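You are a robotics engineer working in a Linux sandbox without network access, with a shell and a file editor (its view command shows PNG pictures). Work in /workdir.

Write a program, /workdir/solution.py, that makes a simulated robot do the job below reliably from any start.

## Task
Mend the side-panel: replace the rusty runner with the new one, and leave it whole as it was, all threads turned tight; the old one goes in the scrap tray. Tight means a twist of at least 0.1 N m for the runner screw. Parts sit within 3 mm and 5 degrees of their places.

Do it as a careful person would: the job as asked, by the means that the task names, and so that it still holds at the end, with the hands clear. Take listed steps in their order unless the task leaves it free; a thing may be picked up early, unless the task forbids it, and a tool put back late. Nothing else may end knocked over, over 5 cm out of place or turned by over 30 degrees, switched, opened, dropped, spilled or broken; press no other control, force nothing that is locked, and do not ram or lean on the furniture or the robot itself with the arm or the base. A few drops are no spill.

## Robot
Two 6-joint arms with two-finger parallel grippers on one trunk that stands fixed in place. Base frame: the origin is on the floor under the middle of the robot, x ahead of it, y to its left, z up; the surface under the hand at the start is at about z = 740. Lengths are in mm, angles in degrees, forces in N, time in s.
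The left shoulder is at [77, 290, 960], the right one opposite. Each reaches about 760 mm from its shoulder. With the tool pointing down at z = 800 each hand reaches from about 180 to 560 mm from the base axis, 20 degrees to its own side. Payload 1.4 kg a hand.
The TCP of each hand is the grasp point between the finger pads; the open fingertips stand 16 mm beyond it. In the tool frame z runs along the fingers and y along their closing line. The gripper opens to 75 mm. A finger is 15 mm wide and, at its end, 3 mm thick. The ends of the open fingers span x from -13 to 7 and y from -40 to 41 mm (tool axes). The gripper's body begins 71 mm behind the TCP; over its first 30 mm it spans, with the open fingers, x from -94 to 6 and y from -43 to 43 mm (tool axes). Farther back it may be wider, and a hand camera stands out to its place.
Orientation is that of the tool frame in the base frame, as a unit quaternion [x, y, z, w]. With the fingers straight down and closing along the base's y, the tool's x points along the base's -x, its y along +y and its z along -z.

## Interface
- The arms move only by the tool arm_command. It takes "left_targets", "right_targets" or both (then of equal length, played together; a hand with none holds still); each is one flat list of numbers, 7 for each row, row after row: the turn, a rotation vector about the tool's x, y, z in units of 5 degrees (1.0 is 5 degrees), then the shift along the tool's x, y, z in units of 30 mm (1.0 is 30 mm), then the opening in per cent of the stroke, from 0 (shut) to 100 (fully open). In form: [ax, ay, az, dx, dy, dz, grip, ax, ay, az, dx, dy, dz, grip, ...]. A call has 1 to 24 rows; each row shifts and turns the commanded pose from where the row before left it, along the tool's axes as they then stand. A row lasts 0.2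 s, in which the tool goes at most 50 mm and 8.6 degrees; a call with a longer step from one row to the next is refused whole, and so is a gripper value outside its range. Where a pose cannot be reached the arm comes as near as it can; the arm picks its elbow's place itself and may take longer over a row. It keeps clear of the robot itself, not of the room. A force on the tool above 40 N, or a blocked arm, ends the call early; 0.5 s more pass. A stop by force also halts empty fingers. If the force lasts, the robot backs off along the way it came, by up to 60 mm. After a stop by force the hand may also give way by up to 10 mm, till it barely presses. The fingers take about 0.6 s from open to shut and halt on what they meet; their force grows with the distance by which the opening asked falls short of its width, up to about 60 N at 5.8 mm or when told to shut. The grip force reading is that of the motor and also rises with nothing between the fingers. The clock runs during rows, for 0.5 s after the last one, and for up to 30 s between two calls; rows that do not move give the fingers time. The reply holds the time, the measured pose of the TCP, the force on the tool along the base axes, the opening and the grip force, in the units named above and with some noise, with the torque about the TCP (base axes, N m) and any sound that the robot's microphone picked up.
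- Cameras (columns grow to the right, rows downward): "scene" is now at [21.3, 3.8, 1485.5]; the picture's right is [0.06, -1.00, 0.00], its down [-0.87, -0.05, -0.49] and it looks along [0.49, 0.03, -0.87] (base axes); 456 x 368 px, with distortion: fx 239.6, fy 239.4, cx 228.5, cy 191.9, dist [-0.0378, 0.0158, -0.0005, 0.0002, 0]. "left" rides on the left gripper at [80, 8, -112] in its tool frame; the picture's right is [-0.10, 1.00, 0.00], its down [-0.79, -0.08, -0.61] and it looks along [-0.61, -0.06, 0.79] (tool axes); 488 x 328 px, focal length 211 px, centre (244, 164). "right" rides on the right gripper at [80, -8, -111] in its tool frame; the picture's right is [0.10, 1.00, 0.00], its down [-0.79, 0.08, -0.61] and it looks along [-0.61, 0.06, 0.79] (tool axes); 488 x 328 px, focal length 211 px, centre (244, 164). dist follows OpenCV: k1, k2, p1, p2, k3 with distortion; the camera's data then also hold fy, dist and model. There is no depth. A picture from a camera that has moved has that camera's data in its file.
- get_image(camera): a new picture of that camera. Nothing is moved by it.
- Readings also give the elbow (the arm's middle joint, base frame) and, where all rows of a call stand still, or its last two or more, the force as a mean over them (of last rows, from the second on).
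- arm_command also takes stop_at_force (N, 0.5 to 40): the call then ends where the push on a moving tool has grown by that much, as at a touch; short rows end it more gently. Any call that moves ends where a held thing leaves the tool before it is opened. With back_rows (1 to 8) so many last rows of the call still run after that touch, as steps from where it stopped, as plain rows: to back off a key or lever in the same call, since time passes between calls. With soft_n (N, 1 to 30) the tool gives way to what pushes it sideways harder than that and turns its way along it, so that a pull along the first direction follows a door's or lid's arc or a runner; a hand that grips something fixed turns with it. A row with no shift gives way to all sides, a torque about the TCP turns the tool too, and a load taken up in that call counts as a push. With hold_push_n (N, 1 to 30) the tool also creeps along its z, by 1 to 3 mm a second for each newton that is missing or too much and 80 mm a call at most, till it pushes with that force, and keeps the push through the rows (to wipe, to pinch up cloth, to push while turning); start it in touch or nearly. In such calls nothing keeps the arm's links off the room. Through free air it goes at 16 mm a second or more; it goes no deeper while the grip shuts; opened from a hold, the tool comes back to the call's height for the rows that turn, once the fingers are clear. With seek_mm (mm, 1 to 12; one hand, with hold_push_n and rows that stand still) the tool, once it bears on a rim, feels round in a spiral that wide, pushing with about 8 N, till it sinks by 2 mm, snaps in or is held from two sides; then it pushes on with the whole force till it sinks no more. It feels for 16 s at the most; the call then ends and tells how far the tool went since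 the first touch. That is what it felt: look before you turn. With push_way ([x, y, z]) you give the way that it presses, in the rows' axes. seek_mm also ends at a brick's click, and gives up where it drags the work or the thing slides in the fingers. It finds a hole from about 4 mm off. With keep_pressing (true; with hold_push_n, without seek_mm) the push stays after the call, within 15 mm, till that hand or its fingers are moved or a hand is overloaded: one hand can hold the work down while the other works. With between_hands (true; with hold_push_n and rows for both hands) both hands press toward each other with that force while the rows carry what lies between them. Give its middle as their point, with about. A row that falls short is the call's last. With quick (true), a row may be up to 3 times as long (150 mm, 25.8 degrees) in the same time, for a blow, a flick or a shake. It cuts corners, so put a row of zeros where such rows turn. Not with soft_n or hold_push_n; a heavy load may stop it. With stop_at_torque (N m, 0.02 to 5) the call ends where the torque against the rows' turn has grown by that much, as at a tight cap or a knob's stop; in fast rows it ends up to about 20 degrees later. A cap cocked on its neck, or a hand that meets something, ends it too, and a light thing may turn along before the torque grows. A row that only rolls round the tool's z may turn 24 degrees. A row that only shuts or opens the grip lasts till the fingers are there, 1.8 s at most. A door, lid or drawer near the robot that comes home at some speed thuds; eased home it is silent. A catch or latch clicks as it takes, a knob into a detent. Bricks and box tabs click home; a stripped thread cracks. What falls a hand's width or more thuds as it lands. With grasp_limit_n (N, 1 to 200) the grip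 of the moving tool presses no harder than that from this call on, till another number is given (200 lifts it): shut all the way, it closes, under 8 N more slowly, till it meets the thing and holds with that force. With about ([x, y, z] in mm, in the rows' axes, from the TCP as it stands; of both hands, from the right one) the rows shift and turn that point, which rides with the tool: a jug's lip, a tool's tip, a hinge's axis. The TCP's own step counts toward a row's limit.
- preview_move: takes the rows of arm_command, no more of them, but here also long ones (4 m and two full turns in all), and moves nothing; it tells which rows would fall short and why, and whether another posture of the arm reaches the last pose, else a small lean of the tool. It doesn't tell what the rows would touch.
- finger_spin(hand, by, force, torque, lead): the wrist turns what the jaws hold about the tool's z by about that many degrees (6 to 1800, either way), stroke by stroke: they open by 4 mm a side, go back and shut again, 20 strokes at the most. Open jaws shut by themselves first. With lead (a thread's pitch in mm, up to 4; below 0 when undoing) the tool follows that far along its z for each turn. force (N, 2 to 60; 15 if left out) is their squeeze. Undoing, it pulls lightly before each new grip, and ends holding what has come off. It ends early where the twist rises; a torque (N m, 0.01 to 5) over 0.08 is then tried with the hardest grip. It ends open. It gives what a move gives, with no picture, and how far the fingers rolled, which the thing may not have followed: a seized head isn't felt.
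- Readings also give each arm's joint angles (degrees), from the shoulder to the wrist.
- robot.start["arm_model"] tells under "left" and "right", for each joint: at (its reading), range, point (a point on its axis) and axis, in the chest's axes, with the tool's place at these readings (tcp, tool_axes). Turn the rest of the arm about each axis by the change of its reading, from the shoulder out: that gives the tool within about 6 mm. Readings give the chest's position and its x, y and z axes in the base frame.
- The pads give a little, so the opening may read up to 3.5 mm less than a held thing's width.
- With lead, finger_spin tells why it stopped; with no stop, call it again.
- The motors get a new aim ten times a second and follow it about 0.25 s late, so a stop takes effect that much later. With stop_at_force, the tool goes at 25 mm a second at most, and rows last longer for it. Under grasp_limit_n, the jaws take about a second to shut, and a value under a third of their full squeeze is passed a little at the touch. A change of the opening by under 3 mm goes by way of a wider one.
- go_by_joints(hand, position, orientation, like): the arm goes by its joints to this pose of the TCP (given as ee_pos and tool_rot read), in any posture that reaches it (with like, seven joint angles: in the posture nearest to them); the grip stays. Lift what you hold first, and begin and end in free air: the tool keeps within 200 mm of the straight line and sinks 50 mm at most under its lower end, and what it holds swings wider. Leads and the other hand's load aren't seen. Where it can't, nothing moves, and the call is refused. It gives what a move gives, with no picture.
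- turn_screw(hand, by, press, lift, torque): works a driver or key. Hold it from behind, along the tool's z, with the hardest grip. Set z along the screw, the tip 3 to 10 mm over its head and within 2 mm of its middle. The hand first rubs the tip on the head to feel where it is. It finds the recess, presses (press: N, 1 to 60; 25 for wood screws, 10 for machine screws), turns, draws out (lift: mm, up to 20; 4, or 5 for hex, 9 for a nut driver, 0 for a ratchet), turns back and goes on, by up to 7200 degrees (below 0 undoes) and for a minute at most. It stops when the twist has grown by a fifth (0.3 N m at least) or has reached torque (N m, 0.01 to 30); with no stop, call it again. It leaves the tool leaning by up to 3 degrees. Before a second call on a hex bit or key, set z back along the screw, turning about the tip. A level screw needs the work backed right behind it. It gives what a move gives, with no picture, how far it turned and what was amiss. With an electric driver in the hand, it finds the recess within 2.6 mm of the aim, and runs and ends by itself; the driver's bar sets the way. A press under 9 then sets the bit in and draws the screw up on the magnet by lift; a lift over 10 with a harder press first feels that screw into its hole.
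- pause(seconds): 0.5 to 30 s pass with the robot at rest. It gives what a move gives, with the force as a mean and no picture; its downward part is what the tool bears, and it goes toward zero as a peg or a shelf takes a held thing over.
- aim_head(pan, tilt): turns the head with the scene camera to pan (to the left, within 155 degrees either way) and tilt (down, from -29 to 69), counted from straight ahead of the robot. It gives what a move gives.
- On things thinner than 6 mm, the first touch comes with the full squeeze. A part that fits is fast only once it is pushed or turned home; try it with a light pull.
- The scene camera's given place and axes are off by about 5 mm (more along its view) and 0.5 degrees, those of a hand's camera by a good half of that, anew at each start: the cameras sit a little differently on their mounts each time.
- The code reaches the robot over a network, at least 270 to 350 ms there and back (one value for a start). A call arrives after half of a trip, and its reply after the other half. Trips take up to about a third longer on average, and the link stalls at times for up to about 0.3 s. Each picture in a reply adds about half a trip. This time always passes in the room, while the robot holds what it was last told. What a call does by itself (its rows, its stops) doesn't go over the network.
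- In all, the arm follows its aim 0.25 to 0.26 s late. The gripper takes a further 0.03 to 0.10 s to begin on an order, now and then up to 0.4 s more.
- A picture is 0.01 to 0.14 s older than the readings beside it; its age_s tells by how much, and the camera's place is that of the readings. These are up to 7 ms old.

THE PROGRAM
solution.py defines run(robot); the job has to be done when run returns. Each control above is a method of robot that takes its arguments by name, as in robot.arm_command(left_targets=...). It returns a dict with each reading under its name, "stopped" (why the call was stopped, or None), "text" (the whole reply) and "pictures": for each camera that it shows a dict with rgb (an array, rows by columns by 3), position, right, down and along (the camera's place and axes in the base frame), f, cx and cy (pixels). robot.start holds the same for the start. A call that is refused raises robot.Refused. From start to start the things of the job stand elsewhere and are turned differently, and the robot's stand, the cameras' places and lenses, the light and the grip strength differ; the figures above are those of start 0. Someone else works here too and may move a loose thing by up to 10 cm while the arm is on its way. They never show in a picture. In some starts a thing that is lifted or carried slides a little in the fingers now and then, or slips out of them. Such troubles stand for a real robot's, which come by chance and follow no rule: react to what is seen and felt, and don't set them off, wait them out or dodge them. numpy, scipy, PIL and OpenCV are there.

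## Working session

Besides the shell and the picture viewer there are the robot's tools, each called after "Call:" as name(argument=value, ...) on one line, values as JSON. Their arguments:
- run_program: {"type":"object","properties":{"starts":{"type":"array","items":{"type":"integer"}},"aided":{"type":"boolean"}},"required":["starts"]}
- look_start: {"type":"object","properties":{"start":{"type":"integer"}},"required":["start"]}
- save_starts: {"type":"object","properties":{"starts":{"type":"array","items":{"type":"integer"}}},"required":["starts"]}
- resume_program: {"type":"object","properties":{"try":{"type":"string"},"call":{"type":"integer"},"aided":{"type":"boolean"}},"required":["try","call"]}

Start 0 reads:
time_s: 0.0
left_ee_pos: [305.0, 135.7, 971.5]
left_tool_rot: [0.004, 1.0, -0.008, 0.004]
left_ft_force: [0.6, -0.2, 0.7]
left_wrist_torque: [-0.01, 0.02, -0.01]
left_finger_gap: 75.0
left_grasp_force: 0.0
left_joint angles: [29.4, 12.4, 0.0, 92.7, 74.1, 89.4, 29.0]
left_elbow: [126.8, 262.1, 1217.9]
right_ee_pos: [289.4, -161.2, 990.9]
right_tool_rot: [-0.002, 1.0, -0.002, -0.009]
right_ft_force: [-0.1, 0.0, -0.6]
right_wrist_torque: [0.0, -0.01, -0.02]
right_finger_gap: 75.0
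right_grasp_force: 0.1
right_joint angles: [26.8, 8.3, 0.0, 93.3, 79.3, 89.7, 26.6]
right_elbow: [112.0, -273.8, 1221.0]
chest position: [0.0, -0.1, 960.0]
chest axes: [[1.0, 0.0, 0.0], [0.0, 1.0, 0.0], [0.0, 0.0, 1.0]]
head pan, tilt: [3.2, 60.8]
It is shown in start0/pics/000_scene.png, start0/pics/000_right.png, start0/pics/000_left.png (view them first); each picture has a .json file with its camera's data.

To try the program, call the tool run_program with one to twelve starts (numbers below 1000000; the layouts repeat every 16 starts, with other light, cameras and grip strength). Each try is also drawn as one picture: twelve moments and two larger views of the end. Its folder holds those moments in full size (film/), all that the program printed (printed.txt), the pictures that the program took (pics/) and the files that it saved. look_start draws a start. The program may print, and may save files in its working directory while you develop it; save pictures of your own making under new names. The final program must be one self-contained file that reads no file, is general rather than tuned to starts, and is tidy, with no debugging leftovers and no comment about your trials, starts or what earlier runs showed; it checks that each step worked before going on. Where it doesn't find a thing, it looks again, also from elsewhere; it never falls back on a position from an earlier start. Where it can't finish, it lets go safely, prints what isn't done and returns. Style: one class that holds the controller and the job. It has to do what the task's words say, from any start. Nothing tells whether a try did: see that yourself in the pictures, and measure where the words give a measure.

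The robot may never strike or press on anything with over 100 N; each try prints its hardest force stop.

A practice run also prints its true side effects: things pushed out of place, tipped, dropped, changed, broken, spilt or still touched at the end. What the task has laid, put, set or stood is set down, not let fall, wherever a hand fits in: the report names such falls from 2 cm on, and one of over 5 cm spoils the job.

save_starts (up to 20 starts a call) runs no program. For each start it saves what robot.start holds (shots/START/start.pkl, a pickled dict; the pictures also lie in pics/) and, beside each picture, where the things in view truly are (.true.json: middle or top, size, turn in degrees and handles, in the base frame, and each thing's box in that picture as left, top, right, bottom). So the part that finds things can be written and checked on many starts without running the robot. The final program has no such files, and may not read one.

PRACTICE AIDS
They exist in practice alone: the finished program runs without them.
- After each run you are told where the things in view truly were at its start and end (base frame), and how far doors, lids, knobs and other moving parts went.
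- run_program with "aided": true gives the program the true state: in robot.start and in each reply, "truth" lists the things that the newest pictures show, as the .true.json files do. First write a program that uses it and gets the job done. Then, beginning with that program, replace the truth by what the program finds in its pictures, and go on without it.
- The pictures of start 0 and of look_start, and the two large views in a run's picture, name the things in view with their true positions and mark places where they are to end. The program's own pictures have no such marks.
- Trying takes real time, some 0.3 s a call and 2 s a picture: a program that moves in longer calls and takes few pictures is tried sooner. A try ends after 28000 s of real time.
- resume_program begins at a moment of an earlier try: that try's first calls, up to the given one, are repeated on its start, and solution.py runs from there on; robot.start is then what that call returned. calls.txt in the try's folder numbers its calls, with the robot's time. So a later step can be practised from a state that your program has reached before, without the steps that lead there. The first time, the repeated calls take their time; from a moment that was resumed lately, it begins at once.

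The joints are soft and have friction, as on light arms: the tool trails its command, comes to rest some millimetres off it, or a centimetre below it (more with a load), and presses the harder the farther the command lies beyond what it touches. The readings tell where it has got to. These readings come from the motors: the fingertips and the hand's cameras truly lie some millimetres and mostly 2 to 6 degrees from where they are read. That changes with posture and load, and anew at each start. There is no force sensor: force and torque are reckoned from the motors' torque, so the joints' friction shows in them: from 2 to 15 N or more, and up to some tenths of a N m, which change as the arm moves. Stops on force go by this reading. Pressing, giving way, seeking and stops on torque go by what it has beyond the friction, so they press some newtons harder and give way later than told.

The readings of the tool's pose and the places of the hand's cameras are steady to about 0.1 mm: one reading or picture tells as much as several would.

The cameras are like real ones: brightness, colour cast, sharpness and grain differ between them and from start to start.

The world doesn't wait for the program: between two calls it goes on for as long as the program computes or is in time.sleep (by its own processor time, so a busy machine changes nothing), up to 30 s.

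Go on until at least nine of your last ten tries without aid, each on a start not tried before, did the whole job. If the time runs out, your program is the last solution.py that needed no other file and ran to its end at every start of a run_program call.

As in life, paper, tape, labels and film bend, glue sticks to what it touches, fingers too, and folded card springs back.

```bash
cd /workdir; ls -laR . | head -50; cat start0/pics/*.json; nproc; free -g; python3 -V; python3 -c "import cv2, scipy, numpy; print(cv2.__version__, scipy.__version__, numpy.__version__)"
```

```text
.:
total 16
drwxr-xr-x  4 agent agent 4096 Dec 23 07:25 .
drwxr-xr-x 22 root  root  4096 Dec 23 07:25 ..
drwxr-xr-x  2 agent agent 4096 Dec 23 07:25 pics
drwxr-xr-x  3 agent agent 4096 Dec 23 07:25 start0

./pics:
total 8
drwxr-xr-x 2 agent agent 4096 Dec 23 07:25 .
drwxr-xr-x 4 agent agent 4096 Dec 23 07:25 ..

./start0:
total 12
drwxr-xr-x 3 agent agent 4096 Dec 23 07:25 .
drwxr-xr-x 4 agent agent 4096 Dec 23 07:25 ..
drwxr-xr-x 2 agent agent 4096 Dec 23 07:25 pics

./start0/pics:
total 752
drwxr-xr-x 2 agent agent   4096 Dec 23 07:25 .
drwxr-xr-x 3 agent agent   4096 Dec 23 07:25 ..
-rw-r--r-- 1 agent agent    197 Jan  1  1970 000_left.json
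-rw-r--r-- 1 agent agent 270627 Jan  1  1970 000_left.png
-rw-r--r-- 1 agent agent    198 Jan  1  1970 000_right.json
-rw-r--r-- 1 agent agent 234125 Jan  1  1970 000_right.png
-rw-r--r-- 1 agent agent    271 Jan  1  1970 000_scene.json
-rw-r--r-- 1 agent agent 234092 Jan  1  1970 000_scene.png
{"position": [224.5, 146.4, 1083.4], "right": [0.104, 0.9945, -0.0143], "down": [0.7818, -0.0728, 0.6193], "along": [0.6148, -0.0756, -0.7851], "f": 211.3, "cx": 244.0, "cy": 164.0, "age_s": 0.025}{"position": [212.0, -169.5, 1103.1], "right": [-0.1012, 0.9948, -0.0001], "down": [0.7973, 0.0813, 0.5981], "along": [0.5951, 0.0604, -0.8014], "f": 211.3, "cx": 244.0, "cy": 164.0, "age_s": 0.028}{"position": [21.3, 3.8, 1485.5], "right": [0.0566, -0.9984, 0.0], "down": [-0.8717, -0.0494, -0.4875], "along": [0.4867, 0.0276, -0.8731], "f": 239.6, "cx": 228.5, "cy": 191.9, "fy": 239.4, "dist": [-0.0378, 0.0158, -0.0005, 0.0002, 0], "model": "radial", "age_s": 0.04}2
               total        used        free      shared  buff/cache   available
Mem:               3           0           3           0           0           3
Swap:              0           0           0
Python 3.13.15
4.12.0 1.16.1 2.3.5
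```

View /workdir/start0/pics/000_scene.png

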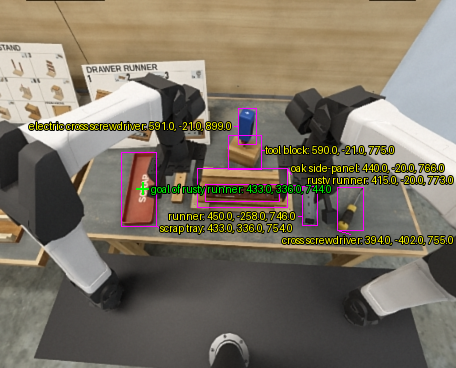

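View /workdir/start0/pics/000_left.png

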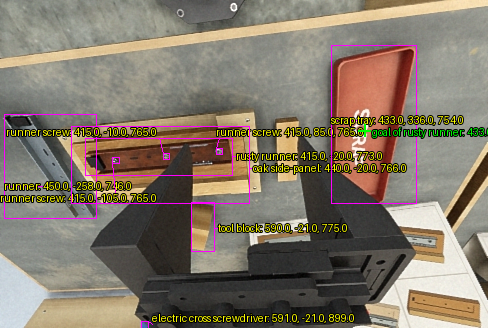

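View /workdir/start0/pics/000_right.png

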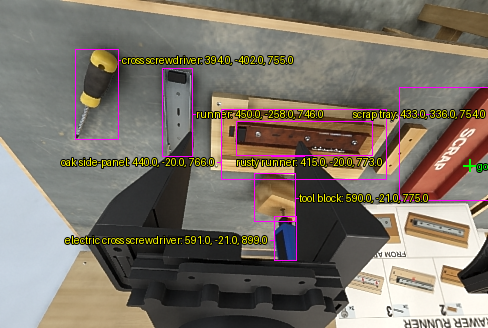

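Call:
save_starts(starts=[0,1,2,3,4,5,6,7,8,9,10,11,12,13,14,15])

```text
shots/0: start.pkl, pics/000_scene.true.json, pics/000_right.true.json, pics/000_left.true.json
shots/1: start.pkl, pics/000_scene.true.json, pics/000_right.true.json, pics/000_left.true.json
shots/2: start.pkl, pics/000_scene.true.json, pics/000_right.true.json, pics/000_left.true.json
shots/3: start.pkl, pics/000_scene.true.json, pics/000_right.true.json, pics/000_left.true.json
shots/4: start.pkl, pics/000_scene.true.json, pics/000_right.true.json, pics/000_left.true.json
shots/5: start.pkl, pics/000_scene.true.json, pics/000_right.true.json, pics/000_left.true.json
shots/6: start.pkl, pics/000_scene.true.json, pics/000_right.true.json, pics/000_left.true.json
shots/7: start.pkl, pics/000_scene.true.json, pics/000_right.true.json, pics/000_left.true.json
shots/8: start.pkl, pics/000_scene.true.json, pics/000_right.true.json, pics/000_left.true.json
shots/9: start.pkl, pics/000_scene.true.json, pics/000_right.true.json, pics/000_left.true.json
shots/10: start.pkl, pics/000_scene.true.json, pics/000_right.true.json, pics/000_left.true.json
shots/11: start.pkl, pics/000_scene.true.json, pics/000_right.true.json, pics/000_left.true.json
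shots/12: start.pkl, pics/000_scene.true.json, pics/000_right.true.json, pics/000_left.true.json
shots/13: start.pkl, pics/000_scene.true.json, pics/000_right.true.json, pics/000_left.true.json
shots/14: start.pkl, pics/000_scene.true.json, pics/000_right.true.json, pics/000_left.true.json
shots/15: start.pkl, pics/000_scene.true.json, pics/000_right.true.json, pics/000_left.true.json
```

```bash
cd /workdir; ls -R shots/0; for f in shots/0/pics/*.true.json; do echo $f; cat $f; echo; done; python3 -c "
import pickle
d=pickle.load(open('shots/0/start.pkl','rb'))
for k,v in d.items():
    if k=='pictures':
        for c,p in v.items(): print(c,{a:(b if a!='rgb' else b.shape) for a,b in p.items()})
    else: print(k,v)
"
```

```text
shots/0:
pics
start.pkl

shots/0/pics:
000_left.json
000_left.png
000_left.true.json
000_right.json
000_right.png
000_right.true.json
000_scene.json
000_scene.png
000_scene.true.json
shots/0/pics/000_left.true.json
{"time_s": 0.0, "things": [{"name": "runner", "centre": [450.0, -258.0, 746.0], "size": [250.0, 45.0, 13.0], "yaw": 176.0, "tilt": 0, "foot_top_z": [740.0, 753.0], "box": [4, 114, 96, 218]}, {"name": "runner screw", "centre": [415.0, 85.0, 765.0], "size": [11.0, 11.0, 15.0], "yaw": -90.0, "tilt": 0, "foot_top_z": [758.0, 773.0], "box": [216, 148, 222, 154]}, {"name": "runner screw", "centre": [415.0, -10.0, 765.0], "size": [11.0, 11.0, 15.0], "yaw": -90.0, "tilt": 0, "foot_top_z": [758.0, 773.0], "box": [163, 153, 169, 159]}, {"name": "runner screw", "centre": [415.0, -105.0, 765.0], "size": [11.0, 11.0, 15.0], "yaw": -90.0, "tilt": 0, "foot_top_z": [758.0, 773.0], "box": [112, 157, 119, 163]}, {"name": "rusty runner", "centre": [415.0, -20.0, 773.0], "size": [250.0, 45.0, 13.0], "yaw": -90.0, "tilt": 0, "foot_top_z": [767.0, 780.0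], "box": [85, 138, 232, 175]}, {"name": "scrap tray", "top": [433.0, 336.0, 744.0], "size": [284.0, 94.0], "yaw": 6.0}, {"name": "oak side-panel", "centre": [440.0, -20.0, 766.0], "size": [300.0, 126.0, 34.0], "yaw": -90.0, "tilt": 0, "foot_top_z": [749.0, 783.0], "box": [71, 126, 249, 203]}, {"name": "scrap tray", "centre": [433.0, 336.0, 754.0], "size": [290.0, 100.0, 28.0], "yaw": 6.0, "tilt": 0, "foot_top_z": [740.0, 768.0], "box": [331, 45, 416, 203]}, {"name": "electric cross screwdriver", "centre": [591.0, -21.0, 899.0], "size": [42.0, 42.0, 134.0], "yaw": -111.0, "tilt": 0, "foot_top_z": [832.0, 966.0], "box": [141, 321, 148, 328]}, {"name": "cross screwdriver", "centre": [394.0, -402.0, 755.0], "size": [204.0, 34.0, 31.0], "yaw": -34.0, "tilt": 0, "foot_top_z": [740.0, 771.0], "handles": [[347.0, -371.0, 755.0]]}, {"name": "tool block", "centre": [590.0, -21.0, 775.0], "size": [105.0, 70.0, 70.0], "yaw": -111.0, "tilt": 0, "foot_top_z": [740.0, 810.0], "box": [191, 202, 214, 251]}]}
shots/0/pics/000_right.true.json
{"time_s": 0.0, "things": [{"name": "runner", "centre": [450.0, -258.0, 746.0], "size": [250.0, 45.0, 13.0], "yaw": 176.0, "tilt": 0, "foot_top_z": [740.0, 753.0], "box": [162, 68, 192, 156]}, {"name": "runner screw", "centre": [415.0, 85.0, 765.0], "size": [11.0, 11.0, 15.0], "yaw": -90.0, "tilt": 0, "foot_top_z": [758.0, 773.0]}, {"name": "runner screw", "centre": [415.0, -10.0, 765.0], "size": [11.0, 11.0, 15.0], "yaw": -90.0, "tilt": 0, "foot_top_z": [758.0, 773.0]}, {"name": "runner screw", "centre": [415.0, -105.0, 765.0], "size": [11.0, 11.0, 15.0], "yaw": -90.0, "tilt": 0, "foot_top_z": [758.0, 773.0]}, {"name": "rusty runner", "centre": [415.0, -20.0, 773.0], "size": [250.0, 45.0, 13.0], "yaw": -90.0, "tilt": 0, "foot_top_z": [767.0, 780.0],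 "box": [236, 121, 372, 155]}, {"name": "scrap tray", "top": [433.0, 336.0, 744.0], "size": [284.0, 94.0], "yaw": 6.0}, {"name": "oak side-panel", "centre": [440.0, -20.0, 766.0], "size": [300.0, 126.0, 34.0], "yaw": -90.0, "tilt": 0, "foot_top_z": [749.0, 783.0], "box": [221, 109, 386, 179]}, {"name": "scrap tray", "centre": [433.0, 336.0, 754.0], "size": [290.0, 100.0, 28.0], "yaw": 6.0, "tilt": 0, "foot_top_z": [740.0, 768.0], "box": [399, 87, 488, 200]}, {"name": "electric cross screwdriver", "centre": [591.0, -21.0, 899.0], "size": [42.0, 42.0, 134.0], "yaw": -111.0, "tilt": 0, "foot_top_z": [832.0, 966.0], "box": [274, 216, 296, 260]}, {"name": "cross screwdriver", "centre": [394.0, -402.0, 755.0], "size": [204.0, 34.0, 31.0], "yaw": -34.0, "tilt": 0, "foot_top_z": [740.0, 771.0], "handles": [[347.0, -371.0, 755.0]], "box": [75, 49, 118, 139]}, {"name": "tool block", "centre": [590.0, -21.0, 775.0], "size": [105.0, 70.0, 70.0], "yaw": -111.0, "tilt": 0, "foot_top_z": [740.0, 810.0], "box": [254, 173, 295, 221]}]}
shots/0/pics/000_scene.true.json
{"time_s": 0.0, "things": [{"name": "runner", "centre": [450.0, -258.0, 746.0], "size": [250.0, 45.0, 13.0], "yaw": 176.0, "tilt": 0, "foot_top_z": [740.0, 753.0], "box": [302, 186, 317, 225]}, {"name": "runner screw", "centre": [415.0, 85.0, 765.0], "size": [11.0, 11.0, 15.0], "yaw": -90.0, "tilt": 0, "foot_top_z": [758.0, 773.0]}, {"name": "runner screw", "centre": [415.0, -10.0, 765.0], "size": [11.0, 11.0, 15.0], "yaw": -90.0, "tilt": 0, "foot_top_z": [758.0, 773.0]}, {"name": "runner screw", "centre": [415.0, -105.0, 765.0], "size": [11.0, 11.0, 15.0], "yaw": -90.0, "tilt": 0, "foot_top_z": [758.0, 773.0]}, {"name": "rusty runner", "centre": [415.0, -20.0, 773.0], "size": [250.0, 45.0, 13.0], "yaw": -90.0, "tilt": 0, "foot_top_z":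 [767.0, 780.0], "box": [205, 184, 279, 201]}, {"name": "scrap tray", "top": [433.0, 336.0, 744.0], "size": [284.0, 94.0], "yaw": 6.0}, {"name": "oak side-panel", "centre": [440.0, -20.0, 766.0], "size": [300.0, 126.0, 34.0], "yaw": -90.0, "tilt": 0, "foot_top_z": [749.0, 783.0], "box": [197, 168, 287, 207]}, {"name": "scrap tray", "centre": [433.0, 336.0, 754.0], "size": [290.0, 100.0, 28.0], "yaw": 6.0, "tilt": 0, "foot_top_z": [740.0, 768.0], "box": [121, 152, 156, 226]}, {"name": "electric cross screwdriver", "centre": [591.0, -21.0, 899.0], "size": [42.0, 42.0, 134.0], "yaw": -111.0, "tilt": 0, "foot_top_z": [832.0, 966.0], "box": [238, 108, 256, 144]}, {"name": "cross screwdriver", "centre": [394.0, -402.0, 755.0], "size": [204.0, 34.0, 31.0], "yaw": -34.0, "tilt": 0, "foot_top_z": [740.0, 771.0], "handles": [[347.0, -371.0, 755.0]], "box": [337, 187, 363, 230]}, {"name": "tool block", "centre": [590.0, -21.0, 775.0], "size": [105.0, 70.0, 70.0], "yaw": -111.0, "tilt": 0, "foot_top_z": [740.0, 810.0], "box": [228, 135, 261, 169]}]}
stopped None
text time_s: 0.0
left_ee_pos: [305.0, 135.7, 971.5]
left_tool_rot: [0.004, 1.0, -0.008, 0.004]
left_ft_force: [0.6, -0.2, 0.7]
left_wrist_torque: [-0.01, 0.02, -0.01]
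left_finger_gap: 75.0
left_grasp_force: 0.0
left_joint angles: [29.4, 12.4, 0.0, 92.7, 74.1, 89.4, 29.0]
left_elbow: [126.8, 262.1, 1217.9]
right_ee_pos: [289.4, -161.2, 990.9]
right_tool_rot: [-0.002, 1.0, -0.002, -0.009]
right_ft_force: [-0.1, 0.0, -0.6]
right_wrist_torque: [0.0, -0.01, -0.02]
right_finger_gap: 75.0
right_grasp_force: 0.1
right_joint angles: [26.8, 8.3, 0.0, 93.3, 79.3, 89.7, 26.6]
right_elbow: [112.0, -273.8, 1221.0]
chest position: [0.0, -0.1, 960.0]
chest axes: [[1.0, 0.0, 0.0], [0.0, 1.0, 0.0], [0.0, 0.0, 1.0]]
head pan, tilt: [3.2, 60.8]
time_s 0.0
left_ee_pos [305.0, 135.7, 971.5]
left_tool_rot [0.004, 1.0, -0.008, 0.004]
left_ft_force [0.6, -0.2, 0.7]
left_wrist_torque [-0.01, 0.02, -0.01]
left_finger_gap 75.0
left_grasp_force 0.0
left_joint angles [29.4, 12.4, 0.0, 92.7, 74.1, 89.4, 29.0]
left_elbow [126.8, 262.1, 1217.9]
right_ee_pos [289.4, -161.2, 990.9]
right_tool_rot [-0.002, 1.0, -0.002, -0.009]
right_ft_force [-0.1, 0.0, -0.6]
right_wrist_torque [0.0, -0.01, -0.02]
right_finger_gap 75.0
right_grasp_force 0.1
right_joint angles [26.8, 8.3, 0.0, 93.3, 79.3, 89.7, 26.6]
right_elbow [112.0, -273.8, 1221.0]
chest position [0.0, -0.1, 960.0]
chest axes [[1.0, 0.0, 0.0], [0.0, 1.0, 0.0], [0.0, 0.0, 1.0]]
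head pan, tilt [3.2, 60.8]
scene {'position': array([  21.3,    3.8, 1485.5]), 'right': array([ 0.0566, -0.9984,  0.    ]), 'down': array([-0.8717, -0.0494, -0.4875]), 'along': array([ 0.4867,  0.0276, -0.8731]), 'f': 239.6, 'cx': 228.5, 'cy': 191.9, 'fy': 239.4, 'dist': array([-0.0378,  0.0158, -0.0005,  0.0002,  0.    ]), 'model': 'radial', 'age_s': 0.04, 'rgb': (368, 456, 3)}
right {'position': array([ 212. , -169.5, 1103.1]), 'right': array([-1.012e-01,  9.948e-01, -1.000e-04]), 'down': array([0.7973, 0.0813, 0.5981]), 'along': array([ 0.5951,  0.0604, -0.8014]), 'f': 211.3, 'cx': 244.0, 'cy': 164.0, 'age_s': 0.028, 'rgb': (328, 488, 3)}
left {'position': array([ 224.5,  146.4, 1083.4]), 'right': array([ 0.104 ,  0.9945, -0.0143]), 'down': array([ 0.7818, -0.0728,  0.6193]), 'along': array([ 0.6148, -0.0756, -0.7851]), 'f': 211.3, 'cx': 244.0, 'cy': 164.0, 'age_s': 0.025, 'rgb': (328, 488, 3)}
arm_model {'left': {'at': [29.38, 12.39, 0.0, 92.66, 74.07, 89.43, 29.03], 'range': [[-148.0, 173.0], [-88.0, 118.0], [0.0, 0.0], [2.0, 175.0], [-88.0, 88.0], [2.0, 178.0], [-118.0, 118.0]], 'point': [[60.0, 300.0, -40.9], [77.4, 290.2, 0.0], [77.4, 290.2, 0.0], [126.8, 262.4, 257.9], [346.5, 138.6, 252.2], [381.9, 118.7, 178.8], [347.8, 137.5, 142.9]], 'axis': [[0.0, 0.0, -1.0], [0.4906, 0.8714, 0.0], [0.0, 0.0, 0.0], [0.4906, 0.8714, 0.0], [0.4906, 0.8714, 0.0], [0.8713, -0.4906, 0.0153], [-0.0085, 0.0162, 0.9998]], 'slides': [False, False, False, False, False, False, False], 'tcp': [304.9, 135.7, 11.5], 'tool_axes': [[-0.9999, 0.0062, -0.0086], [0.0063, 0.9999, -0.0162], [0.0085, -0.0162, -0.9998]]}, 'right': {'at': [26.78, 8.35, 0.0, 93.32, 79.28, 89.71, 26.55], 'range': [[-148.0, 173.0], [-88.0, 118.0], [0.0, 0.0], [2.0, 175.0], [-88.0, 88.0], [2.0, 178.0], [-118.0, 118.0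]], 'point': [[60.0, -300.0, -40.9], [77.8, -291.0, 0.0], [77.8, -291.0, 0.0], [112.1, -273.7, 261.2], [337.1, -160.1, 270.4], [371.3, -142.9, 195.8], [335.4, -160.8, 161.2]], 'axis': [[0.0, 0.0, 1.0], [-0.4506, 0.8927, 0.0], [0.0, 0.0, 0.0], [-0.4506, 0.8927, 0.0], [-0.4506, 0.8927, 0.0], [-0.8926, -0.4506, 0.0165], [-0.017, -0.0029, -0.9999]], 'slides': [False, False, False, False, False, False, False], 'tcp': [289.2, -161.3, 30.9], 'tool_axes': [[-0.9998, -0.0039, 0.017], [-0.004, 1.0, -0.0028], [-0.017, -0.0029, -0.9999]]}}
```

```bash
cd /workdir; mkdir -p tools view; cat > tools/lay.py <<'E'
import json,sys,pickle
for s in range(16):
    seen={}
    for c in ['scene','left','right']:
        for t in json.load(open(f'shots/{s}/pics/000_{c}.true.json'))['things']:
            if 'centre' in t: seen[(t['name'],tuple(t['centre']))]=t
    d=pickle.load(open(f'shots/{s}/start.pkl','rb'))
    print('---',s,d['left_ee_pos'],d['right_ee_pos'],d['chest position'],d['head pan, tilt'])
    for k in sorted(seen):
        t=seen[k]; print('  ',k[0],t['centre'],t['size'],t['yaw'],t['foot_top_z'])
E
python3 tools/lay.py
python3 -c "
from PIL import Image
import pickle
for g in range(2):
  W=Image.new('RGB',(456*4,368*2))
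  for i in range(8):
    d=pickle.load(open(f'shots/{g*8+i}/start.pkl','rb'))
    W.paste(Image.fromarray(d['pictures']['scene']['rgb']),(456*(i%4),368*(i//4)))
  W.save(f'view/scenes{g}.png')
"
```

```text
--- 0 [305.0, 135.7, 971.5] [289.4, -161.2, 990.9] [0.0, -0.1, 960.0] [3.2, 60.8]
   cross screwdriver [394.0, -402.0, 755.0] [204.0, 34.0, 31.0] -34.0 [740.0, 771.0]
   electric cross screwdriver [591.0, -21.0, 899.0] [42.0, 42.0, 134.0] -111.0 [832.0, 966.0]
   oak side-panel [440.0, -20.0, 766.0] [300.0, 126.0, 34.0] -90.0 [749.0, 783.0]
   runner [450.0, -258.0, 746.0] [250.0, 45.0, 13.0] 176.0 [740.0, 753.0]
   runner screw [415.0, -105.0, 765.0] [11.0, 11.0, 15.0] -90.0 [758.0, 773.0]
   runner screw [415.0, -10.0, 765.0] [11.0, 11.0, 15.0] -90.0 [758.0, 773.0]
   runner screw [415.0, 85.0, 765.0] [11.0, 11.0, 15.0] -90.0 [758.0, 773.0]
   rusty runner [415.0, -20.0, 773.0] [250.0, 45.0, 13.0] -90.0 [767.0, 780.0]
   scrap tray [433.0, 336.0, 754.0] [290.0, 100.0, 28.0] 6.0 [740.0, 768.0]
   tool block [590.0, -21.0, 775.0] [105.0, 70.0, 70.0] -111.0 [740.0, 810.0]
--- 1 [297.8, 154.8, 971.2] [343.0, -195.0, 971.1] [-0.1, 0.0, 960.0] [1.4, 61.1]
   cross screwdriver [424.0, -392.0, 755.0] [204.0, 34.0, 31.0] 5.0 [740.0, 771.0]
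   electric cross screwdriver [576.0, -147.0, 899.0] [42.0, 42.0, 134.0] -84.0 [832.0, 966.0]Traceback (most recent call last):
  File "/workdir/tools/lay.py", line 10, in <module>
    t=seen[k]; print('  ',k[0],t['centre'],t['size'],t['yaw'],t['foot_top_z'])
                                           ~^^^^^^^^
KeyError: 'size'
```

View /workdir/view/scenes0.png

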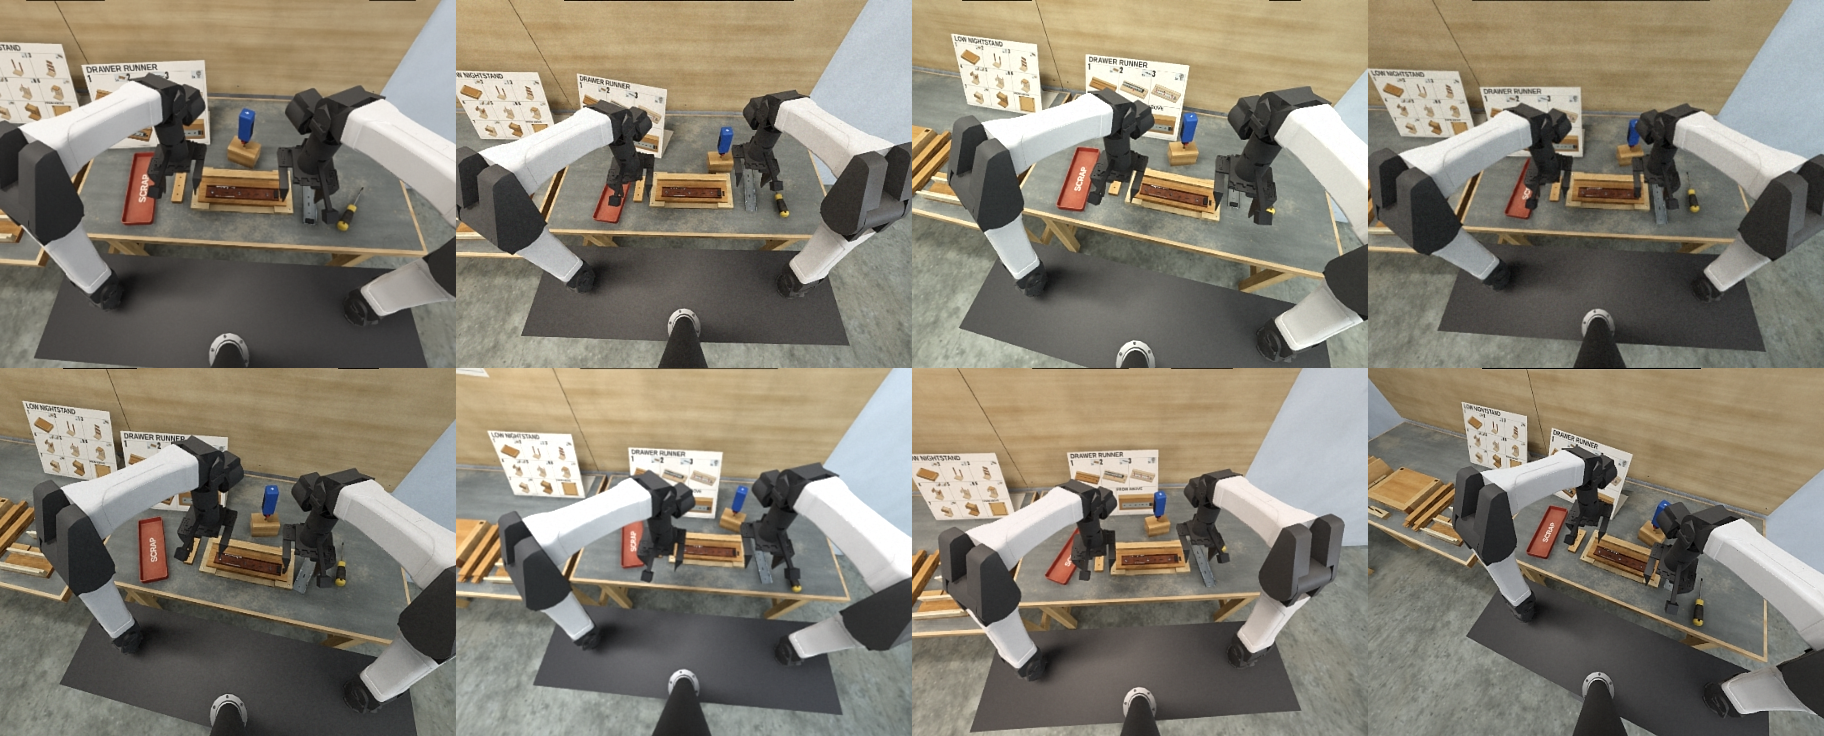

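View /workdir/view/scenes1.png

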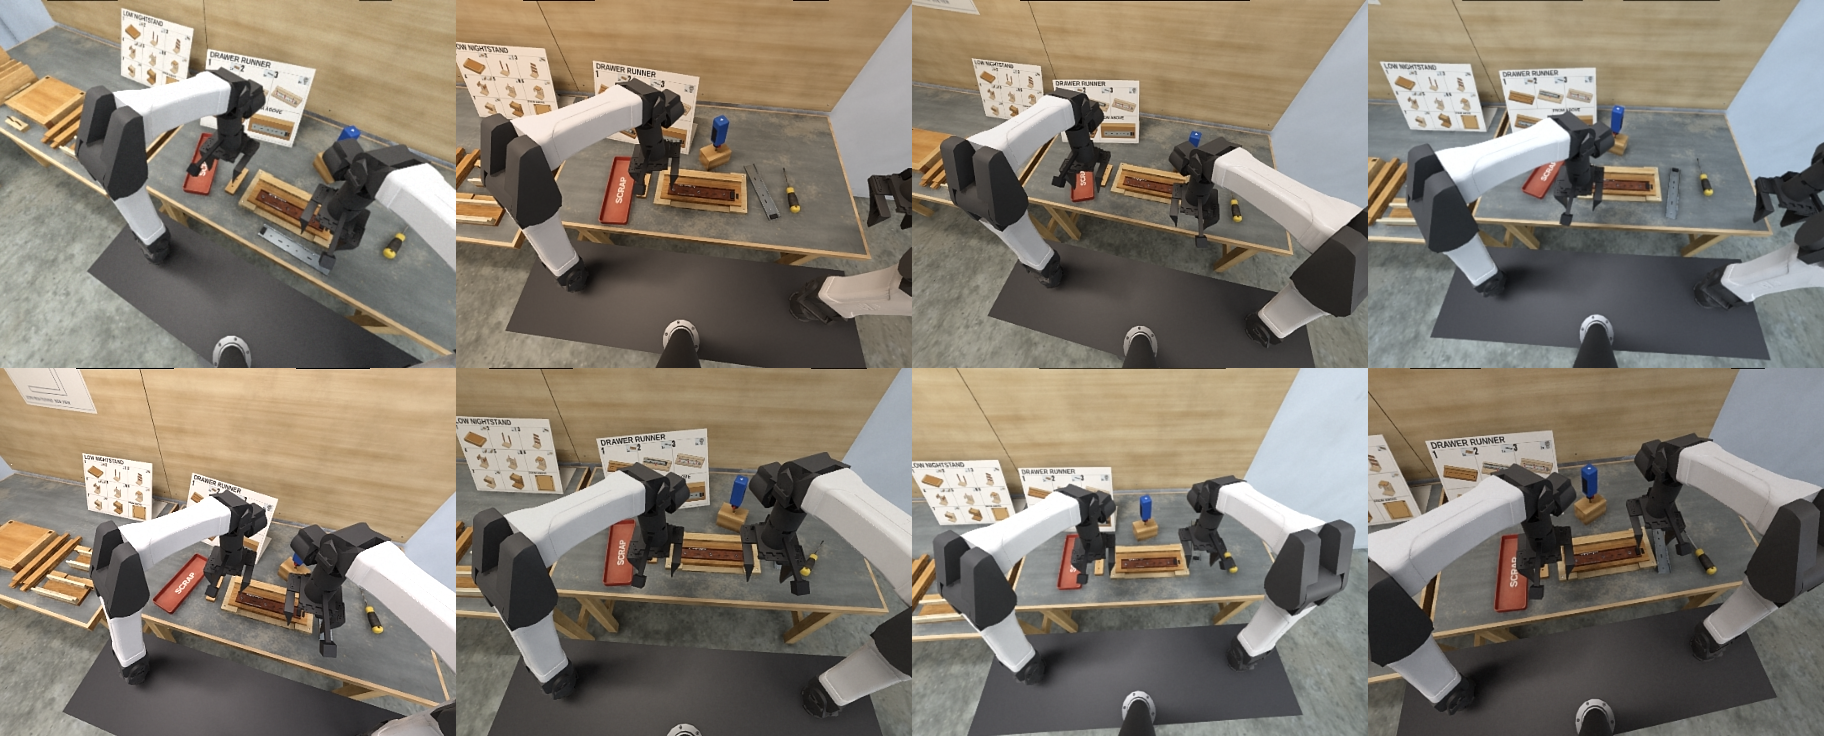

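```bash
cd /workdir; cat > tools/lay.py <<'E'
import json,sys,pickle
for s in range(16):
    seen={}
    for c in ['scene','left','right']:
        for t in json.load(open(f'shots/{s}/pics/000_{c}.true.json'))['things']:
            if 'centre' in t and ('size' in t or (t['name'],tuple(t['centre'])) not in seen): seen[(t['name'],tuple(t['centre']))]=t
    d=pickle.load(open(f'shots/{s}/start.pkl','rb'))
    print('---',s,d['left_ee_pos'],d['right_ee_pos'],d['head pan, tilt'], d['pictures']['scene']['f'],d['pictures']['left']['f'],d['pictures']['right']['f'], 'dist' in d['pictures']['left'])
    print('   ', '; '.join(f"{k[0][:9]} {[int(x) for x in seen[k]['centre']]} {seen[k].get('yaw')}" for k in sorted(seen)))
E
python3 tools/lay.py; python3 -c "
import json
for c in ['scene','left','right']:
  for t in json.load(open(f'shots/1/pics/000_{c}.true.json'))['things']:
    if 'size' not in t: print(c,t)
"
```

```text
--- 0 [305.0, 135.7, 971.5] [289.4, -161.2, 990.9] [3.2, 60.8] 239.6 211.3 211.3 False
    cross scr [394, -402, 755] -34.0; electric  [591, -21, 899] -111.0; oak side- [440, -20, 766] -90.0; runner [450, -258, 746] 176.0; runner sc [415, -105, 765] -90.0; runner sc [415, -10, 765] -90.0; runner sc [415, 85, 765] -90.0; rusty run [415, -20, 773] -90.0; scrap tra [433, 336, 754] 6.0; tool bloc [590, -21, 775] -111.0
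--- 1 [297.8, 154.8, 971.2] [343.0, -195.0, 971.1] [1.4, 61.1] 194.4 211.3 211.3 False
    cross scr [424, -392, 755] 5.0; electric  [576, -147, 899] -84.0; electric  [576, -147, 795] None; oak side- [440, -20, 766] -90.0; runner [475, -277, 746] -4.0; runner sc [415, -105, 765] -90.0; runner sc [415, -10, 765] -90.0; runner sc [415, 85, 765] -90.0; rusty run [415, -20, 773] -90.0; scrap tra [429, 306, 754] -7.0; tool bloc [575, -147, 775] -84.0; way bar ( [581, -146, 848] None
--- 2 [305.5, 132.3, 971.9] [300.9, -145.1, 1025.2] [13.6, 58.4] 227.3 211.3 211.3 False
    cross scr [573, -349, 755] 16.0; electric  [671, -23, 899] -70.0; oak side- [490, -20, 766] -90.0; runner [608, -246, 746] -180.0; rusty run [465, -20, 773] -90.0; scrap tra [473, 354, 754] 6.0; tool bloc [670, -24, 775] -70.0
--- 3 [293.4, 158.3, 971.3] [300.9, -141.8, 970.9] [3.0, 61.1] 196.6 211.3 211.3 False
    cross scr [458, -381, 755] -2.0; electric  [625, -115, 899] -76.0; oak side- [440, -20, 766] -90.0; runner [425, -237, 746] 0.0; runner sc [415, -105, 765] -90.0; runner sc [415, -10, 765] -90.0; runner sc [415, 85, 765] -90.0; rusty run [415, -20, 773] -90.0; scrap tra [441, 330, 754] -7.0; tool bloc [624, -115, 775] -76.0
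--- 4 [301.9, 139.2, 999.6] [313.8, -113.2, 971.1] [12.4, 60.4] 219.6 211.3 211.3 False
    cross scr [511, -323, 755] -6.0; electric  [607, -5, 899] -75.0; oak side- [440, 30, 766] -90.0; runner [479, -202, 746] -17.0; runner sc [415, -55, 765] -90.0; runner sc [415, 40, 765] -90.0; runner sc [415, 135, 765] -90.0; rusty run [415, 30, 773] -90.0; scrap tra [413, 412, 754] 26.0; tool bloc [606, -6, 775] -75.0
--- 5 [259.3, 83.3, 996.7] [274.7, -189.3, 1023.0] [4.8, 61.2] 189.0 211.3 211.3 False
    cross scr [411, -433, 755] 6.0; electric  [649, -185, 899] -110.0; oak side- [490, -70, 766] -90.0; runner [465, -309, 746] 7.0; rusty run [465, -70, 773] -90.0; scrap tra [512, 288, 754] 13.0; tool bloc [648, -185, 775] -110.0
--- 6 [316.0, 109.5, 971.7] [340.9, -201.0, 971.2] [-3.1, 58.3] 193.1 211.3 211.3 False
    cross scr [609, -418, 755] -2.0; electric  [658, -118, 899] -76.0; electric  [657, -118, 795] None; oak side- [490, -70, 766] -90.0; runner [462, -306, 746] 7.0; runner sc [465, -155, 765] -90.0; runner sc [465, 35, 765] -90.0; rusty run [465, -70, 773] -90.0; scrap tra [520, 283, 754] -22.0; tool bloc [657, -118, 775] -76.0
--- 7 [336.9, 203.3, 973.9] [262.1, -74.2, 971.1] [22.9, 61.3] 191.0 211.3 211.3 False
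    cross scr [372, -262, 755] 2.0; electric  [587, -6, 899] -108.0; oak side- [440, 80, 766] -90.0; runner [494, -149, 746] -5.0; runner sc [415, -5, 765] -90.0; runner sc [415, 90, 765] -90.0; runner sc [415, 185, 765] -90.0; rusty run [415, 80, 773] -90.0; scrap tra [439, 456, 754] 8.0; tool bloc [586, -6, 775] -108.0
--- 8 [313.8, 240.9, 970.5] [266.6, -57.2, 971.3] [30.8, 59.5] 228.9 211.3 211.3 False
    cross scr [525, -336, 755] -17.0; electric  [664, -33, 899] -128.0; oak side- [440, 30, 766] -90.0; runner [303, -37, 746] 87.0; runner sc [415, -55, 765] -90.0; runner sc [415, 40, 765] -90.0; runner sc [415, 135, 765] -90.0; rusty run [415, 30, 773] -90.0; scrap tra [451, 409, 754] 19.0; tool bloc [664, -32, 775] -128.0
--- 9 [313.5, 109.7, 971.7] [258.6, -464.9, 996.1] [6.5, 60.9] 217.5 211.3 211.3 False
    cross scr [484, -363, 755] 6.0; electric  [592, -61, 899] -55.0; electric  [592, -62, 795] None; oak side- [440, -20, 766] -90.0; runner [467, -252, 746] -159.0; runner sc [415, -105, 765] -90.0; runner sc [415, 85, 765] -90.0; rusty run [415, -20, 773] -90.0; scrap tra [406, 292, 754] 4.0; tool bloc [591, -62, 775] -55.0
--- 10 [309.8, 245.6, 1001.5] [264.8, -70.2, 971.2] [12.6, 57.2] 194.4 211.3 211.3 False
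    cross scr [531, -293, 755] 7.0; electric  [666, -66, 899] -99.0; oak side- [540, 80, 766] -90.0; runner [537, -171, 746] -4.0; rusty run [515, 80, 773] -90.0; scrap tra [519, 415, 754] 23.0; tool bloc [665, -66, 775] -100.0
--- 11 [264.9, 63.7, 972.0] [242.8, -483.7, 969.8] [2.8, 60.3] 200.3 211.3 211.3 False
    cross scr [549, -443, 755] 2.0; oak side- [490, -70, 766] -90.0; runner [461, -302, 746] -12.0; rusty run [465, -70, 773] -90.0; scrap tra [546, 249, 754] -20.0
--- 12 [313.5, 112.7, 995.6] [255.0, -102.6, 1020.8] [16.8, 51.5] 209.5 211.3 211.3 False
    electric  [594, -98, 899] -121.0; oak side- [440, -20, 766] -90.0; runner [472, -238, 746] 3.0; runner sc [415, -105, 765] -90.0; runner sc [415, -10, 765] -90.0; runner sc [415, 85, 765] -90.0; rusty run [415, -20, 773] -90.0; scrap tra [431, 336, 754] -15.0; tool bloc [593, -98, 775] -121.0
--- 13 [318.5, 96.6, 972.3] [292.4, -160.4, 1019.5] [3.7, 57.6] 234.0 211.3 211.3 False
    electric  [700, -147, 899] -112.0; oak side- [540, -70, 766] -90.0; runner [611, -330, 746] -4.0; rusty run [515, -70, 773] -90.0; scrap tra [522, 280, 754] 7.0
--- 14 [317.0, 110.3, 971.3] [332.7, -212.8, 971.3] [-3.0, 57.2] 189.8 211.3 211.3 False
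    cross scr [513, -445, 755] 0.0; electric  [662, -62, 899] -71.0; oak side- [490, -70, 766] -90.0; runner [611, -316, 746] 169.0; runner sc [465, 35, 765] -90.0; rusty run [465, -70, 773] -90.0; scrap tra [510, 277, 754] 1.0; tool bloc [661, -63, 775] -71.0
--- 15 [269.7, 48.9, 972.2] [324.9, -221.7, 970.8] [-10.0, 61.6] 231.6 211.3 211.3 False
    cross scr [393, -464, 755] 9.0; electric  [639, -100, 899] -58.0; oak side- [440, -120, 766] -90.0; runner [451, -337, 746] -10.0; runner sc [415, -205, 765] -90.0; runner sc [415, -110, 765] -90.0; runner sc [415, -15, 765] -90.0; rusty run [415, -120, 773] -90.0; scrap tra [424, 207, 754] -4.0; tool bloc [638, -101, 775] -58.0
scene {'name': 'way bar (green end pushed in: it drives in; red: o', 'centre': [581.0, -146.0, 848.0], 'moves': 'slides', 'axis': [-0.99, -0.1, 0.01], 'now': -5.0, 'shut_open': [-5.0, 5.0]}
scene {'name': 'electric cross screwdriver shaft', 'centre': [576.0, -147.0, 795.0], 'moves': 'turns', 'axis': [0.01, 0.0, 1.0], 'pivot': [575.0, -147.0, 746.0], 'now': -0.0, 'shut_open': [0.0, 360.0]}
left {'name': 'way bar (green end pushed in: it drives in; red: o', 'centre': [581.0, -146.0, 848.0], 'moves': 'slides', 'axis': [-0.99, -0.1, 0.01], 'now': -5.0, 'shut_open': [-5.0, 5.0], 'box': [88, 234, 96, 241]}
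left {'name': 'electric cross screwdriver shaft', 'centre': [576.0, -147.0, 795.0], 'moves': 'turns', 'axis': [0.01, 0.0, 1.0], 'pivot': [575.0, -147.0, 746.0], 'now': -0.0, 'shut_open': [0.0, 360.0]}
right {'name': 'way bar (green end pushed in: it drives in; red: o', 'centre': [581.0, -146.0, 848.0], 'moves': 'slides', 'axis': [-0.99, -0.1, 0.01], 'now': -5.0, 'shut_open': [-5.0, 5.0], 'box': [251, 218, 256, 225]}
right {'name': 'electric cross screwdriver shaft', 'centre': [576.0, -147.0, 795.0], 'moves': 'turns', 'axis': [0.01, 0.0, 1.0], 'pivot': [575.0, -147.0, 746.0], 'now': -0.0, 'shut_open': [0.0, 360.0], 'box': [250, 209, 254, 218]}
```

```bash
cd /workdir; cat > tools/zoom.py <<'E'
import sys
from PIL import Image
# zoom.py out scale file[:l,t,r,b] ...
out=sys.argv[1]; sc=float(sys.argv[2]); ims=[]
for a in sys.argv[3:]:
    f,*c=a.split(':'); im=Image.open(f).convert('RGB')
    if c and c[0]: im=im.crop(tuple(int(x) for x in c[0].split(',')))
    if len(c)>1: im=im.rotate(int(c[1]),expand=True)
    ims.append(im.resize((int(im.width*sc),int(im.height*sc)),Image.BICUBIC))
w=max(i.width for i in ims);h=max(i.height for i in ims)
nc=max(1,min(len(ims),2000//w)); nr=-(-len(ims)//nc)
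W=Image.new('RGB',(w*nc,h*nr))
for k,i in enumerate(ims): W.paste(i,(w*(k%nc),h*(k//nc)))
W.save(out)
E
python3 tools/zoom.py view/a.png 2 shots/1/pics/000_left.png::180 shots/1/pics/000_right.png::180 shots/6/pics/000_left.png::180 shots/6/pics/000_right.png::180
```

```text
(no output)
```

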